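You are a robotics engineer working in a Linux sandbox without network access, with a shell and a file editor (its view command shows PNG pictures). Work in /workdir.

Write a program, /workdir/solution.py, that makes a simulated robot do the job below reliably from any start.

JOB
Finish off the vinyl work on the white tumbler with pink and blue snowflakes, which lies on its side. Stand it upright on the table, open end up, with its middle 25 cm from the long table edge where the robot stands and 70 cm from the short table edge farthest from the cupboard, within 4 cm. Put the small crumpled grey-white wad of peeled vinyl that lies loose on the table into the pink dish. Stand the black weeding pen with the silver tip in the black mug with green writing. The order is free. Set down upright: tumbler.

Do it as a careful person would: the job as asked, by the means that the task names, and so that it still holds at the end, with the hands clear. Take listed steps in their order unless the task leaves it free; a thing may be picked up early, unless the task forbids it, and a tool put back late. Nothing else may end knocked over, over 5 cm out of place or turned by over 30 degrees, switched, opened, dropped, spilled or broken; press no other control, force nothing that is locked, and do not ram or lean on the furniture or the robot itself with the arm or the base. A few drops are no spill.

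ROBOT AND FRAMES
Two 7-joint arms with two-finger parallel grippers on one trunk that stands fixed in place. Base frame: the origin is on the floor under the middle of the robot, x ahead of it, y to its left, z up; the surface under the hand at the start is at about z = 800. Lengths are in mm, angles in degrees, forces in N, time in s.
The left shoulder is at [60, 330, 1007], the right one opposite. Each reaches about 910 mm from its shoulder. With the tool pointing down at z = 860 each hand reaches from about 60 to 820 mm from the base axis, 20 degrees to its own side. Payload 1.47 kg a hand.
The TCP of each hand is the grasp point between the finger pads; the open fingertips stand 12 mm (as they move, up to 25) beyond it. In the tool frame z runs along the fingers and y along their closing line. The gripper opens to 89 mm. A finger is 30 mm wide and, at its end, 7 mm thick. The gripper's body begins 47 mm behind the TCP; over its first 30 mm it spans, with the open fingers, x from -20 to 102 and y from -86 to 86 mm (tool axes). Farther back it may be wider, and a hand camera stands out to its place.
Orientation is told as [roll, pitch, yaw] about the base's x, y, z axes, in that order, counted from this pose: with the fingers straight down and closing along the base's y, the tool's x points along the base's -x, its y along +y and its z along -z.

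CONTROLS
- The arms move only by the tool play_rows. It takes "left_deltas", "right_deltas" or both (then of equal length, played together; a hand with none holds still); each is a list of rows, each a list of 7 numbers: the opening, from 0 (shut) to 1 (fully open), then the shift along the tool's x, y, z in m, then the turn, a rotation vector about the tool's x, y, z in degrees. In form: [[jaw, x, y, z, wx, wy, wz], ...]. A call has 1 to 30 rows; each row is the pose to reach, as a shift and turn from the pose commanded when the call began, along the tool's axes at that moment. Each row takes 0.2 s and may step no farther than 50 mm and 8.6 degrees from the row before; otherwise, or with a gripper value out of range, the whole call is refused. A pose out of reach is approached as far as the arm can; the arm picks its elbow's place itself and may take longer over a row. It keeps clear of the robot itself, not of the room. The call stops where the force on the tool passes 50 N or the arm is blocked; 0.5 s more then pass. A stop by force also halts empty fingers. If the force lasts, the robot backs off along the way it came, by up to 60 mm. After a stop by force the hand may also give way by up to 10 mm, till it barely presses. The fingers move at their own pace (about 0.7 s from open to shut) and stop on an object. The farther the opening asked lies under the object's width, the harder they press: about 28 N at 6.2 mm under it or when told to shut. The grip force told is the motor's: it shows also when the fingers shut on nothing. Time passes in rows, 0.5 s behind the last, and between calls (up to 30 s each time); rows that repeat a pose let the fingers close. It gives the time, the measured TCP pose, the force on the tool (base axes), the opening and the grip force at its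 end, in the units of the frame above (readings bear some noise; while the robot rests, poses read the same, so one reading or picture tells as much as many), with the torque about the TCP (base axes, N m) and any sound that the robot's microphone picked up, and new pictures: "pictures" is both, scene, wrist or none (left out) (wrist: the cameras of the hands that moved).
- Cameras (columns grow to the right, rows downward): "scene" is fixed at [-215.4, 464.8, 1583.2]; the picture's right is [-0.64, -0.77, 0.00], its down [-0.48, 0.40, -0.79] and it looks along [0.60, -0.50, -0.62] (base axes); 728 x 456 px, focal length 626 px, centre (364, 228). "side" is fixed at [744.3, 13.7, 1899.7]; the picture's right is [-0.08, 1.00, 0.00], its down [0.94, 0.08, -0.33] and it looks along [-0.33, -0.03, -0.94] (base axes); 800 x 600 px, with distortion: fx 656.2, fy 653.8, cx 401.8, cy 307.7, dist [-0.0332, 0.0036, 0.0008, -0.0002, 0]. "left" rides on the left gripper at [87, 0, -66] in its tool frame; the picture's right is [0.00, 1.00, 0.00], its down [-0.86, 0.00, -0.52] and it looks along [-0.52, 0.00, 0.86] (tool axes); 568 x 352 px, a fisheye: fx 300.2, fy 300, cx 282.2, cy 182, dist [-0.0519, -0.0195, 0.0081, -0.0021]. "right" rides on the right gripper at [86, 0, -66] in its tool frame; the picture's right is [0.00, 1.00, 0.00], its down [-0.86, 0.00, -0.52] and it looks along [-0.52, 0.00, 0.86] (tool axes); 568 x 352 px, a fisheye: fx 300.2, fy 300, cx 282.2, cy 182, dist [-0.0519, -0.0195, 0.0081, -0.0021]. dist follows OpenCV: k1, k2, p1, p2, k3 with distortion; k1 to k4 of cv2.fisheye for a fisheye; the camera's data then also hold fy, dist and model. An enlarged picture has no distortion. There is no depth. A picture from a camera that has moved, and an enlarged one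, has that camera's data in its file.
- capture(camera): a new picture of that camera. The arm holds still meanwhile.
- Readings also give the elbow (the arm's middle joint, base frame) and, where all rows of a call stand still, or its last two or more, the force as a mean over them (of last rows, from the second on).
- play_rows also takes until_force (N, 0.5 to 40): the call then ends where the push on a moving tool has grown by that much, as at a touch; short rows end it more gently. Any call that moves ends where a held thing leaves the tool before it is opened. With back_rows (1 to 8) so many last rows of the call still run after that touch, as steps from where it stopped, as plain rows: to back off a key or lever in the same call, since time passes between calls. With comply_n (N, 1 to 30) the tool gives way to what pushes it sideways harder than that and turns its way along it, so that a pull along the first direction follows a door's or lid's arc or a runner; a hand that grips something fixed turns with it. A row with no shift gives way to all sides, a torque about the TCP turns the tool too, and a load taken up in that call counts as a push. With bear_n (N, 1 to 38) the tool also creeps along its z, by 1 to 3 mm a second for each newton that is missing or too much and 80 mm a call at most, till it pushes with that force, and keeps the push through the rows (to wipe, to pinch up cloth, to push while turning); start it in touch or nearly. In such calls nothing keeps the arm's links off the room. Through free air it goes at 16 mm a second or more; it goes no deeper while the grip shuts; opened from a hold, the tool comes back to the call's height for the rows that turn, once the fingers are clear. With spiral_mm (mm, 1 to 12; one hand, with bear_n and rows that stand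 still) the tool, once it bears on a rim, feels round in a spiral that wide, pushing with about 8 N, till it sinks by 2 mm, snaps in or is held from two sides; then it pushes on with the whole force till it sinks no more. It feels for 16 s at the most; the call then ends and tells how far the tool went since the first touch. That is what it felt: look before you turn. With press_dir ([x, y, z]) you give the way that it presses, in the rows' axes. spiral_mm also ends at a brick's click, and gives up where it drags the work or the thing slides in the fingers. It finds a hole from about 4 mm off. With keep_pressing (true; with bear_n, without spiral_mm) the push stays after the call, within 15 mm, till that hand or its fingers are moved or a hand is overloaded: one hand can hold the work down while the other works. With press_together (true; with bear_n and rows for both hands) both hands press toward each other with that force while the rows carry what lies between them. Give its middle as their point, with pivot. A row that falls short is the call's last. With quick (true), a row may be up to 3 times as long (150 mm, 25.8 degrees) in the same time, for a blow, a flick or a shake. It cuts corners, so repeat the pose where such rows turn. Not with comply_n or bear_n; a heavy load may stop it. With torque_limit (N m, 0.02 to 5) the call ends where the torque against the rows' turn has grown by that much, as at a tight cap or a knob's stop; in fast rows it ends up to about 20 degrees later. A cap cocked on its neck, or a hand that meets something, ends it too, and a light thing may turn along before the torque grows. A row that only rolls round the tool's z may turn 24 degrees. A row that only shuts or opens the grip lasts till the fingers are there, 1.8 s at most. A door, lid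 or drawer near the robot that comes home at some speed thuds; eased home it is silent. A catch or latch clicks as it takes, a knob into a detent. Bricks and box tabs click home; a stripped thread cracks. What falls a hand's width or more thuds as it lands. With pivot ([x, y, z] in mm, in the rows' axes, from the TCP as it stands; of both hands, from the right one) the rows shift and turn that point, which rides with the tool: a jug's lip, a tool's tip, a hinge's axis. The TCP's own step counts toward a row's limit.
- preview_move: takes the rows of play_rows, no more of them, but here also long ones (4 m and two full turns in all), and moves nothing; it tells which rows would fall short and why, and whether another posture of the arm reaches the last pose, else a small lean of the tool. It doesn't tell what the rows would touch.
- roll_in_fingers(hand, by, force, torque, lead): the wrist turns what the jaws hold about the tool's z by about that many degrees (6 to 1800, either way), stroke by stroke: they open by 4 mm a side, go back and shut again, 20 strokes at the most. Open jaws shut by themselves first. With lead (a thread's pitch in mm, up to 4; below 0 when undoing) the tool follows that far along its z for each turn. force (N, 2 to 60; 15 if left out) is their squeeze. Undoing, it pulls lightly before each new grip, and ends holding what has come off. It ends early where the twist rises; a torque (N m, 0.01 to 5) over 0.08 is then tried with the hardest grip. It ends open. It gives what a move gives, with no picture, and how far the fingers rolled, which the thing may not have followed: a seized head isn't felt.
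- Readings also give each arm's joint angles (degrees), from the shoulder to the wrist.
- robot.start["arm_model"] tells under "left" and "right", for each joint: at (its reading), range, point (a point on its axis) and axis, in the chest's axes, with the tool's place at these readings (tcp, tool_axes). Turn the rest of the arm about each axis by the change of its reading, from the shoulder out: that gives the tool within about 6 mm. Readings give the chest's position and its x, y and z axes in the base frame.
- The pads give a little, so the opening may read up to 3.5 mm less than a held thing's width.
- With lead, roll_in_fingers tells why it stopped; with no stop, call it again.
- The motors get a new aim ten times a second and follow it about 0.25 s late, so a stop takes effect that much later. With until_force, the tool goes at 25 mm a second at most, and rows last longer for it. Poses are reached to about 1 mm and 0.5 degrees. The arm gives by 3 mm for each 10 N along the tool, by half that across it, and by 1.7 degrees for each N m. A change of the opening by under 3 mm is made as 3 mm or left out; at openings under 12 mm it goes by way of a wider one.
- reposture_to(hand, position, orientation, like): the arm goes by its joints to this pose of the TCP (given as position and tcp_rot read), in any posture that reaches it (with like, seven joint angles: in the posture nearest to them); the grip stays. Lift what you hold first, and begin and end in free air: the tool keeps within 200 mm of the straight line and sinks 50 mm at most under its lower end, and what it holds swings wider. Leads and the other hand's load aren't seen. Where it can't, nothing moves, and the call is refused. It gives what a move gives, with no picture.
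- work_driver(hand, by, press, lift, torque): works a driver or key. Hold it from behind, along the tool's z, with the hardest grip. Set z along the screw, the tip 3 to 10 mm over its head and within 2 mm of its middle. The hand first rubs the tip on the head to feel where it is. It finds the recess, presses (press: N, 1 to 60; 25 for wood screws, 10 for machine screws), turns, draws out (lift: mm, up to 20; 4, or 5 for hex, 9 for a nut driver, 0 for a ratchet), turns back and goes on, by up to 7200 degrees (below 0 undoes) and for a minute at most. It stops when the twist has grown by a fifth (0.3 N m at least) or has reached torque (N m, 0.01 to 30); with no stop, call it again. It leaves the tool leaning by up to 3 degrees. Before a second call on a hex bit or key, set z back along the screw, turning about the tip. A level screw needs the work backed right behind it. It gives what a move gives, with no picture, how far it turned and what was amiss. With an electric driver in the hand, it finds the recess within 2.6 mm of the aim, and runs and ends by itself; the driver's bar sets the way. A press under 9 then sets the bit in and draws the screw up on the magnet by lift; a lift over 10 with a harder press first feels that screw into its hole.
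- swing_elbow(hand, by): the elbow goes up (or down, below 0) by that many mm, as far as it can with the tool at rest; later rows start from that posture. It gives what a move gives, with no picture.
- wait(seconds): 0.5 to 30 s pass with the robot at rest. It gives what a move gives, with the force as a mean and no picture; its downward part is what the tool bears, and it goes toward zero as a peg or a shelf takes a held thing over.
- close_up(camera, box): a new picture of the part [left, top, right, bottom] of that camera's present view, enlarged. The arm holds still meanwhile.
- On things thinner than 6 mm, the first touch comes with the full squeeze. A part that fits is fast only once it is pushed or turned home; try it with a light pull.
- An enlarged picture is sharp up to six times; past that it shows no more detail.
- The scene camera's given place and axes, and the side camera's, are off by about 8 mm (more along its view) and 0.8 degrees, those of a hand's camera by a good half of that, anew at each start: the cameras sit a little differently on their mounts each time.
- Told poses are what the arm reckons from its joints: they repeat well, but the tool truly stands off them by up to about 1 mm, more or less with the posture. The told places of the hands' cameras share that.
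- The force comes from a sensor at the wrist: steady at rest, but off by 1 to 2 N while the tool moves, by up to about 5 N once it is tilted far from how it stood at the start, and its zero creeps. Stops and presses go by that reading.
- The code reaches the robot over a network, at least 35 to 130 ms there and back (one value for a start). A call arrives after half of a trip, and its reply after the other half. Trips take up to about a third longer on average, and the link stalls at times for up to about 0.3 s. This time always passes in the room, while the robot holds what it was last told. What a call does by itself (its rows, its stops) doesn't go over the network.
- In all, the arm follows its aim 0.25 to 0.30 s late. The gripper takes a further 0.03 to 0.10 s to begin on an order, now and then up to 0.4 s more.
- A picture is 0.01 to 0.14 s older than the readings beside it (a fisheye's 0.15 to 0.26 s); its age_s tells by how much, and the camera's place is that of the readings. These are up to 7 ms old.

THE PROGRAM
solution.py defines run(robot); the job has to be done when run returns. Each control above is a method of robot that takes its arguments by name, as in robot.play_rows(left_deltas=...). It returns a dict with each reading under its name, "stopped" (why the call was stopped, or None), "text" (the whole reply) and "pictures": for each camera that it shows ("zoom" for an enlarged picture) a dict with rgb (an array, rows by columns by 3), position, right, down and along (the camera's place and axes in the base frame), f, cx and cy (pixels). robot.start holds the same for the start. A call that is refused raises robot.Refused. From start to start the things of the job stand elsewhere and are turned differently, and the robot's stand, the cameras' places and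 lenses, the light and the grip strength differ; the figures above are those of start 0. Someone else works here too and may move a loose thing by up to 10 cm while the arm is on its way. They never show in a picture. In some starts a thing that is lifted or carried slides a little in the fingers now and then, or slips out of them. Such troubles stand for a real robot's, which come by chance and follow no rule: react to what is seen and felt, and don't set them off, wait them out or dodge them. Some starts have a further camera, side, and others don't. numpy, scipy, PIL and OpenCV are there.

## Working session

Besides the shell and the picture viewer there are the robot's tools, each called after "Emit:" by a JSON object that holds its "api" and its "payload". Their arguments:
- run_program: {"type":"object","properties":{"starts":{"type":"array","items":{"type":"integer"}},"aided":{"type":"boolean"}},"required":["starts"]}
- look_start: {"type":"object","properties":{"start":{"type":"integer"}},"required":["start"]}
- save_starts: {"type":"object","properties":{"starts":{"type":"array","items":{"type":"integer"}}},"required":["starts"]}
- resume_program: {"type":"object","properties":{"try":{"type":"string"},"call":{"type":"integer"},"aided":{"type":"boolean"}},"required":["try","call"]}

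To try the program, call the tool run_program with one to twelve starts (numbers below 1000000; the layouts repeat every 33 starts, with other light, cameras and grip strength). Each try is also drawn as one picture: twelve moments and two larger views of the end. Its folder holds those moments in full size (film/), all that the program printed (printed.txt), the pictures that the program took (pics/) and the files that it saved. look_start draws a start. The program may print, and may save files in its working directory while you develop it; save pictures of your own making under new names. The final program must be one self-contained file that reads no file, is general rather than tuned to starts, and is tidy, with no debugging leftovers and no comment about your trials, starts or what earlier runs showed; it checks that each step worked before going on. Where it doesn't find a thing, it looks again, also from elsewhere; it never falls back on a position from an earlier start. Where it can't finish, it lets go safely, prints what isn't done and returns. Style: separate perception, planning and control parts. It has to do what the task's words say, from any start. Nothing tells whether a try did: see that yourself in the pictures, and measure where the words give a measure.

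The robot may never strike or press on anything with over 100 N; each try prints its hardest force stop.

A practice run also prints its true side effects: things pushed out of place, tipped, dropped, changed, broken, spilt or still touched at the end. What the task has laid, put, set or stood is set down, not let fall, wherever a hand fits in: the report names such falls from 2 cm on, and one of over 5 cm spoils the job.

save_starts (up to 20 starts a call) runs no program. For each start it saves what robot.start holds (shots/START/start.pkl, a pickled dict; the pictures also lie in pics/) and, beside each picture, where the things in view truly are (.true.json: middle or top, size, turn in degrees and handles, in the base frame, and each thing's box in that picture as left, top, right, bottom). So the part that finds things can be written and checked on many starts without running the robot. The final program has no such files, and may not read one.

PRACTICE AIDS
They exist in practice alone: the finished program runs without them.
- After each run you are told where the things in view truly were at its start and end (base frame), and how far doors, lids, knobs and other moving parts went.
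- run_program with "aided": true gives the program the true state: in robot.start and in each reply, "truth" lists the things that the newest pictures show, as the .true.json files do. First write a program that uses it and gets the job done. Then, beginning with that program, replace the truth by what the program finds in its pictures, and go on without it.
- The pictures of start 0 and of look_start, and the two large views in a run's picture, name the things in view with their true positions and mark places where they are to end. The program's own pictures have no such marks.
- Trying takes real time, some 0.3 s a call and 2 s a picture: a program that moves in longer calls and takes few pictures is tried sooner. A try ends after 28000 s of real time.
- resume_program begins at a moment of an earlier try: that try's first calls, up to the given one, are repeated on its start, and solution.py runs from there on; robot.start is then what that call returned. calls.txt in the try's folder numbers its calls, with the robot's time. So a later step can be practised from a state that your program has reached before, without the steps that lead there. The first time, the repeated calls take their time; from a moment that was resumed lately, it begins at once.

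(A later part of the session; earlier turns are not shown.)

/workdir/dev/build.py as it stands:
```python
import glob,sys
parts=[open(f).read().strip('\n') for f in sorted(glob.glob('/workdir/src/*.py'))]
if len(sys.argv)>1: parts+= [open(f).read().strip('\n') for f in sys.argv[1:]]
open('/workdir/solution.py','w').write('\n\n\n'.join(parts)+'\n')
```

```bash
cd /workdir; for d in 049_start216 046_start74 046_start5; do echo == $d; grep -B9 'did not close on the pen' runs/$d/trace.txt | grep -v '^VIEW' | sed -E 's/stopped in row ([0-9]+).*/STOP \1/' | cut -c1-105; grep -E 'VIEW.*take' runs/$d/trace.txt | grep -o ' pen\[[^ ]*' | uniq | head -3 | xargs;  done; echo; awk '/===== wad/{p=1} /===== pen/{p=0} p' runs/049_start229/trace.txt | grep -E -B1 'SETBACK|find_flap|^pick' | grep -E 'SETBACK|find_flap|^pick|#' | sed -E 's/stopped in row ([0-9]+).*/STOP \1/' | cut -c1-105; grep -E 'VIEW.*take' runs/049_start229/trace.txt | grep -o ' wad\[[^ ]*806[^ ]*' | xargs
```

```text
== 049_start216
  # 205 263.5 play r 8 [291.1, -41.6, 832.6] F [0.1, 0.1, -0.1] w 36.0 0.0 
  # 206 267.1 play r 23 [291.2, -41.6, 825.8] F [0.4, 0.0, 0.3] w 36.0 0.1 STOP 15
lower_to_touch right P[292.  -41.7 827.8] x-1 z179 t6 -> -2.04  4.8s
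  # 207 268.0 play r 1 [291.4, -41.5, 826.6] F [0.4, 0.0, -0.1] w 36.0 0.1 
  # 208 269.1 play r 1 [291.5, -41.3, 827.6] F [0.1, 0.0, -0.1] w 18.8 0.1 
  # 209 270.6 play r 1 [291.4, -41.6, 826.7] F [0.2, 0.1, 0.0] w 15.9 0.1 
  # 210 272.0 play r 1 [291.5, -41.8, 826.7] F [0.0, 0.2, -0.3] w 12.8 1.8 STOP 1
  # 211 273.7 play r 3 [291.5, -41.8, 826.7] F [0.2, 0.4, 0.0] w 35.7 0.0 
  # 212 275.4 play r 5 [299.1, -42.3, 892.7] F [0.0, -0.2, -0.4] w 35.7 0.2 
SETBACK Setback('the fingers did not close on the pen')
pen[248,-41,807]-90/90 pen[248,-51,805]89/90 pen[231,-281,873]-104/164
== 046_start74
  # 183 257.1 play r 8 [343.3, -41.5, 834.2] F [0.1, -0.1, 0.5] w 36.0 0.0 
  # 184 260.7 play r 25 [343.3, -42.1, 825.9] F [-0.3, -0.2, 0.8] w 36.0 0.1 STOP 15
lower_to_touch right P[343.  -41.7 828.6] x-1 z179 t6 -> -2.68  5.6s
  # 185 261.5 play r 1 [343.1, -42.4, 827.4] F [-0.1, -0.4, 0.6] w 36.0 0.1 
  # 186 262.5 play r 1 [343.0, -42.4, 827.9] F [0.1, 0.1, 0.5] w 18.7 0.0 
  # 187 263.4 play r 1 [343.1, -42.4, 827.9] F [0.1, 0.2, 0.4] w 16.1 0.0 
  # 188 264.8 play r 1 [343.1, -42.4, 827.8] F [0.0, 0.2, 0.5] w 12.0 0.0 STOP 1
  # 189 266.2 play r 3 [343.1, -42.4, 827.8] F [0.0, 0.2, 0.6] w 36.0 0.1 
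  # 190 267.8 play r 5 [349.4, -42.3, 893.9] F [0.1, 0.1, 0.3] w 36.0 0.0 
SETBACK Setback('the fingers did not close on the pen')
pen[298,-41,807]-90/90 pen[298,-52,805]89/90 pen[385,-253,875]-5/170
== 046_start5
  # 152 222.3 play r 8 [293.5, -41.4, 833.5] F [0.2, 0.0, 0.1] w 36.5 0.1 
  # 153 226.0 play r 25 [292.8, -41.6, 825.8] F [-0.6, -0.2, 0.5] w 36.5 0.2 STOP 16
lower_to_touch right P[293.  -41.7 828. ] x-1 z179 t6 -> -2.18  5.6s
  # 154 226.8 play r 1 [292.9, -41.9, 827.5] F [-0.3, 0.1, 0.3] w 36.5 0.1 
  # 155 227.9 play r 1 [293.0, -41.8, 828.0] F [-0.3, 0.1, -0.2] w 19.7 0.0 
  # 156 228.7 play r 1 [293.0, -41.8, 828.0] F [-0.2, 0.1, 0.2] w 15.7 0.1 
  # 157 230.1 play r 1 [293.0, -41.8, 827.9] F [-0.1, 0.1, 0.3] w 12.8 1.7 STOP 1
  # 158 231.5 play r 3 [293.0, -41.9, 827.9] F [-0.3, -0.2, 0.3] w 36.5 0.1 
  # 159 233.2 play r 5 [299.4, -42.3, 892.3] F [-0.1, 0.0, -0.2] w 36.5 0.0 
SETBACK Setback('the fingers did not close on the pen')
pen[248,-41,807]-90/90 pen[248,-52,805]89/90 pen[334,-258,875]16/170

find_flap -> 64  
pick wad -> (left Grasp P[407.4  61.  828.2] x-105 z0 t0 o38)  5.8s
  # 97 140.5 play l 5 [409.0, 60.7, 889.9] F [-0.1, 0.0, -0.2] w 38.2 0.1 
SETBACK Setback('the wad began to roll between the fingers')
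find_flap -> None  
pick wad -> (left Grasp P[407.9  61.  828.2] x-15 z0 t0 o38)  2.5s
  # 134 187.3 play l 5 [411.7, 59.5, 893.0] F [0.0, -0.2, 0.0] w 38.2 0.1 
SETBACK Setback('the fingers did not close on the wad')
find_flap -> None  
pick wad -> (left Grasp P[335.8  45.8 830.5] x90 z90 t10 o38)  3.2s
  # 168 224.6 play l 5 [337.8, 37.4, 894.3] F [0.2, -0.2, 0.2] w 38.5 0.2 
SETBACK Setback('the wad began to roll between the fingers')
find_flap -> None  
pick wad -> (right Grasp P[339.5  46.1 828.2] x-0 z0 t0 o28)  10.0s
  # 205 277.4 play r 4 [339.1, 44.5, 891.2] F [0.1, 0.4, -0.3] w 28.1 0.0 
SETBACK Setback('the fingers did not close on the wad')
find_flap -> None  
pick wad -> (left Grasp P[340.5  48.2 828.2] x-15 z0 t0 o38)  3.1s
wad[409,62,806]12/0 wad[410,62,806]14/0 wad[335,45,806]13/0 wad[339,47,806]11/0 wad[340,49,806]53/0 wad[340,49,806]53/0 wad[340,49,806]53/0 wad[340,49,806]53/0 wad[340,49,806]53/0
```

```bash
cd /workdir; grep -E '# 210 ' runs/049_start216/trace.txt; grep -E '# 188 ' runs/046_start74/trace.txt; grep -h 'STOP\|stopped in' runs/049_start229/trace.txt | grep -v 'as much as was asked' | cut -c1-220;  awk '/===== wad/{n++} n==2' runs/049_start229/trace.txt | grep -A14 '^confirm' | cut -c1-150; grep -n "210\b" runs/049_start216/calls.txt | head -3
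```

```text
  # 210 272.0 play r 1 [291.5, -41.8, 826.7] F [0.0, 0.2, -0.3] w 12.8 1.8 stopped in row 1 (right hand): the held thing left the tool; the commanded pose is now the
  # 188 264.8 play r 1 [343.1, -42.4, 827.8] F [0.0, 0.2, 0.5] w 12.0 0.0 stopped in row 1 (right hand): the held thing left the tool; the commanded pose is now the
  # 166 221.5 play l 1 [339.0, 46.8, 830.6] F [-0.3, 0.2, 1.4] w 13.7 1.6 stopped in row 1 (left hand): the held thing left the tool; the commanded pose is now the 
  # 203 273.6 play r 1 [343.0, 48.6, 834.4] F [1.7, 1.0, 4.8] w 6.1 9.6 stopped in row 1 (right hand): the force on the tool passed its limit at 50 N (the reading
confirm wad -> [ 4.5 -1.5  0. ]  
  # 121 165.5 play l 1 [412.4, 60.0, 892.6] F [-0.2, -0.3, 0.0] w 38.2 0.0 
  # 122 168.5 play l 8 [413.2, 59.4, 833.3] F [0.1, -0.3, 0.3] w 38.2 0.0 
  # 123 172.8 play l 24 [412.3, 59.4, 824.5] F [-0.1, -0.2, 0.8] w 38.2 0.1 stopped in row 19 (left hand): the force on the tool changed by as much as
lower_to_touch left P[412.4  59.5 828.2] x-15 z0 t0 -> -3.73  4.7s
  # 124 173.6 play l 1 [413.2, 59.6, 826.2] F [-0.1, 0.0, 0.2] w 38.2 0.1 
  # 125 174.6 play l 1 [413.1, 59.5, 826.2] F [0.0, -0.1, 0.0] w 23.0 0.0 
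  # 126 176.0 play l 1 [413.1, 59.5, 826.2] F [0.0, 0.0, -0.2] w 19.1 0.0 
  # 127 177.3 play l 1 [413.1, 59.5, 826.2] F [0.0, -0.1, -0.1] w 15.8 0.1 
  # 128 178.7 play l 1 [413.1, 59.5, 826.2] F [0.0, 0.0, -0.1] w 11.9 0.0 
  # 129 180.1 play l 1 [413.1, 59.5, 826.2] F [0.2, -0.1, -0.1] w 7.9 0.0 
  # 130 181.4 play l 1 [413.1, 59.5, 826.2] F [0.0, -0.1, -0.2] w 4.3 0.0 
  # 131 182.6 play l 3 [413.1, 59.5, 826.2] F [0.0, 0.0, 0.1] w 7.2 0.1 
  # 132 184.1 play l 3 [413.1, 59.5, 826.2] F [0.1, -0.1, -0.2] w 0.0 17.4 
  # 133 185.7 play l 3 [413.1, 59.5, 826.2] F [0.0, 0.1, 0.0] w 38.2 0.1 
210:210 272.0 s play_rows
```

```bash
cd /workdir; python3 dev/build.py; python3 dev/lint.py; grep -n -i -E 'start [0-9]|trial|debug|truth|pickle|open\(|todo|runs/|earlier run' solution.py; grep -n '#' solution.py | grep -v -- '-----' | cut -c1-130; grep -n 'print(' solution.py; wc solution.py; sed -n '/def touch_down/,/def lay_back/p' solution.py
```

```text
attrs never read set()
long [] trailing [] blank3 0
642:    trials = [(step(heading(turn), offsets, along * heading(turn + 90.0)), turn)
644:    scores, turn = max(trials, key=lambda trial: trial[0].max())
1054:def foot_is_open(view, tumbler):
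1932:    def ease_open(self, side, opening):
2158:                is_open = foot_is_open(close, tumbler)
2420:        self.hands.ease_open(self.side, put.opening)
2466:        self.hands.ease_open(self.side, self.grasp.opening)
19:# The job.
24:# The things.
27:TUMBLER_WRAP = 213.0  # with the vinyl that stands over its bottom
33:# The part of the room that is mapped, and the part in which the things are looked for.
38:# The hand.
46:# Geometry
142:# What is known of the table and the things on it
293:    wad_rolls_at: float = None  # the yaw of a pinch under which the wad began to roll
330:# Perception: pictures and maps
532:# Perception: the table and the cameras' mounts
655:# Perception: dish, mug and wad
886:# Perception: pen and tumbler
1070:# Perception: the other things on the table
1135:# Perception: things at the hand and in their places
1270:# Planning: the arm and the room
1342:        joints[3] = max(joints[3], 30.0)  # an outstretched elbow bends the usual way
1421:# Planning: grasps, set-downs and the ways between them
1424:HOVER = 65.0  # how far back the fingers wait over a small thing
1425:NUDGE = 20.0  # how far the dish is slid off a wad that lies under its rim
1621:    TRAVEL_HEIGHT = 295.0  # of the hand's lowest part over the table
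1626:        self.failed = []  # (side, pose) of grasps and set-downs that came to nothing
1825:# Control
1980:# The job: looking
1986:# To look at a thing: the camera's distance, how far around it to enlarge, the tool's tilts.
1992:# Places of the left camera (x, y, height over the table, yaw, tilt); the right one mirrors them.
2254:# The job: doing
1148:def shows_print(view, tumbler):
1201:def slide_by_print(gripped, now, held):
1243:    slide = slide_by_print(gripped, now, held) or slide_by_mouth(now, held)
2204:            if (shows_print(view, thing) if thing.stands
2488:        print(f"{type(trouble).__name__}: {trouble}")
2559:            print(f"{'Done' if name in self.done else 'NOT done'}: {STEPS[name]}")
  2565  13062 117592 solution.py
    def touch_down(self, put, force, beyond, highest):
        """Lowers the thing till it is borne."""
        height = self.hands.lower_to_touch(self.side, put.pose, force, 14.0, beyond, step=1.0)
        self.check_hold()
        if height is None and not beyond and self.hands.is_at(self.side, put.pose):
            height = 0.0
        if height is None or height > highest:
            raise Setback(f"the {self.name} did not come down at its place")

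    def fold_overhang(self):
        """Rubs the tumbler round on the table till it sinks no more.

        The vinyl that stands over its bottom would else prop it up, or spring at the release.
        """
        for _ in range(3):
            middle = self.pose.shifted(0.5 * UP)
            circles = [middle.shifted(3.5 * heading(angle)) for angle in range(0, 720, 60)]
            self.hands.play(self.side, circles + [middle], until_force=15.0)
            height = self.hands.lower_to_touch(self.side, middle, 4.0, 0.0, 15.0, step=1.0)
            self.check_hold()
            if height is not None and height > -3.5:
                return
        raise Setback("the tumbler did not come to rest on the table")

    def release(self, put):
        """Lets the thing go and takes the hand away."""
        if put.nestle is not None:
            self.hands.move(self.side, self.pose.shifted(put.nestle), 1.5, until_force=5.0)
        if self.grasp.interim:
            setattr(self.scene, self.name, self.thing)
        else:
            self.scene.put_in_place(self.name, self.thing)
        self.hands.ease_open(self.side, put.opening)
        offset = self.pose.p - put.pose.p
        away = [pose.shifted(offset) for pose in put.retreat]
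        self.hands.play(self.side, densely(self.pose, away, 15.0))

    def put_wad(self):
        put = self.carry_to_place()
        if self.observer.dish_has_moved(self.view()):
            put = self.carry_to_place()
        self.touch_down(put, force=3.0, beyond=0.0, highest=16.0)
        self.release(put)

    def put_pen(self):
        if not self.grasp.interim:
            error = pen_end_error(self.view(), self.thing)
            if error is not None and abs(error) > 12.0:
                raise Setback("the pen has shifted in the fingers")
        put = self.carry_to_place()
        self.touch_down(put, force=3.0, beyond=7.0, highest=45.0)
        self.release(put)

    def put_tumbler(self):
        put, gripped = self.carry_to_place(), self.grasp.held
        for _ in range(3):
            held = tumbler_in_hand(self.gripped_view, self.view(), gripped)
            if (np.linalg.norm(held.foot - self.grasp.held.foot) < 6.0
                    and held.axis @ self.grasp.held.axis > np.cos(np.radians(1.2))):
                break
            self.grasp.held = held
            put = self.carry_to_place()
        self.touch_down(put, force=4.0, beyond=13.0, highest=45.0)
        self.fold_overhang()
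        self.release(put)

    def lay_back(self):
```

```bash
cd /workdir; grep -l 'trials' src/*.py | xargs sed -i 's/\btrials\b/guesses/g; s/lambda trial: trial\[/lambda guess: guess[/'; python3 dev/build.py; python3 dev/lint.py; sed -n 640,646p solution.py; python3 -c "import solution"; rm -rf __pycache__; cp solution.py final_v3.py; md5sum solution.py
```

```text
attrs never read set()
long [] trailing [] blank3 0

    offsets, along = np.arange(SURVEY_LOW[0], 450.0), np.arange(-500.0, 800.0, 10.0)[:, None]
    guesses = [(step(heading(turn), offsets, along * heading(turn + 90.0)), turn)
              for turn in np.arange(-12.0, 12.1, 0.2)]
    scores, turn = max(guesses, key=lambda guess: guess[0].max())
    if scores.max() < 0.2:
        return None, None
f398f5417c6c1b8c7a8606e5ceecfff6  solution.py
```

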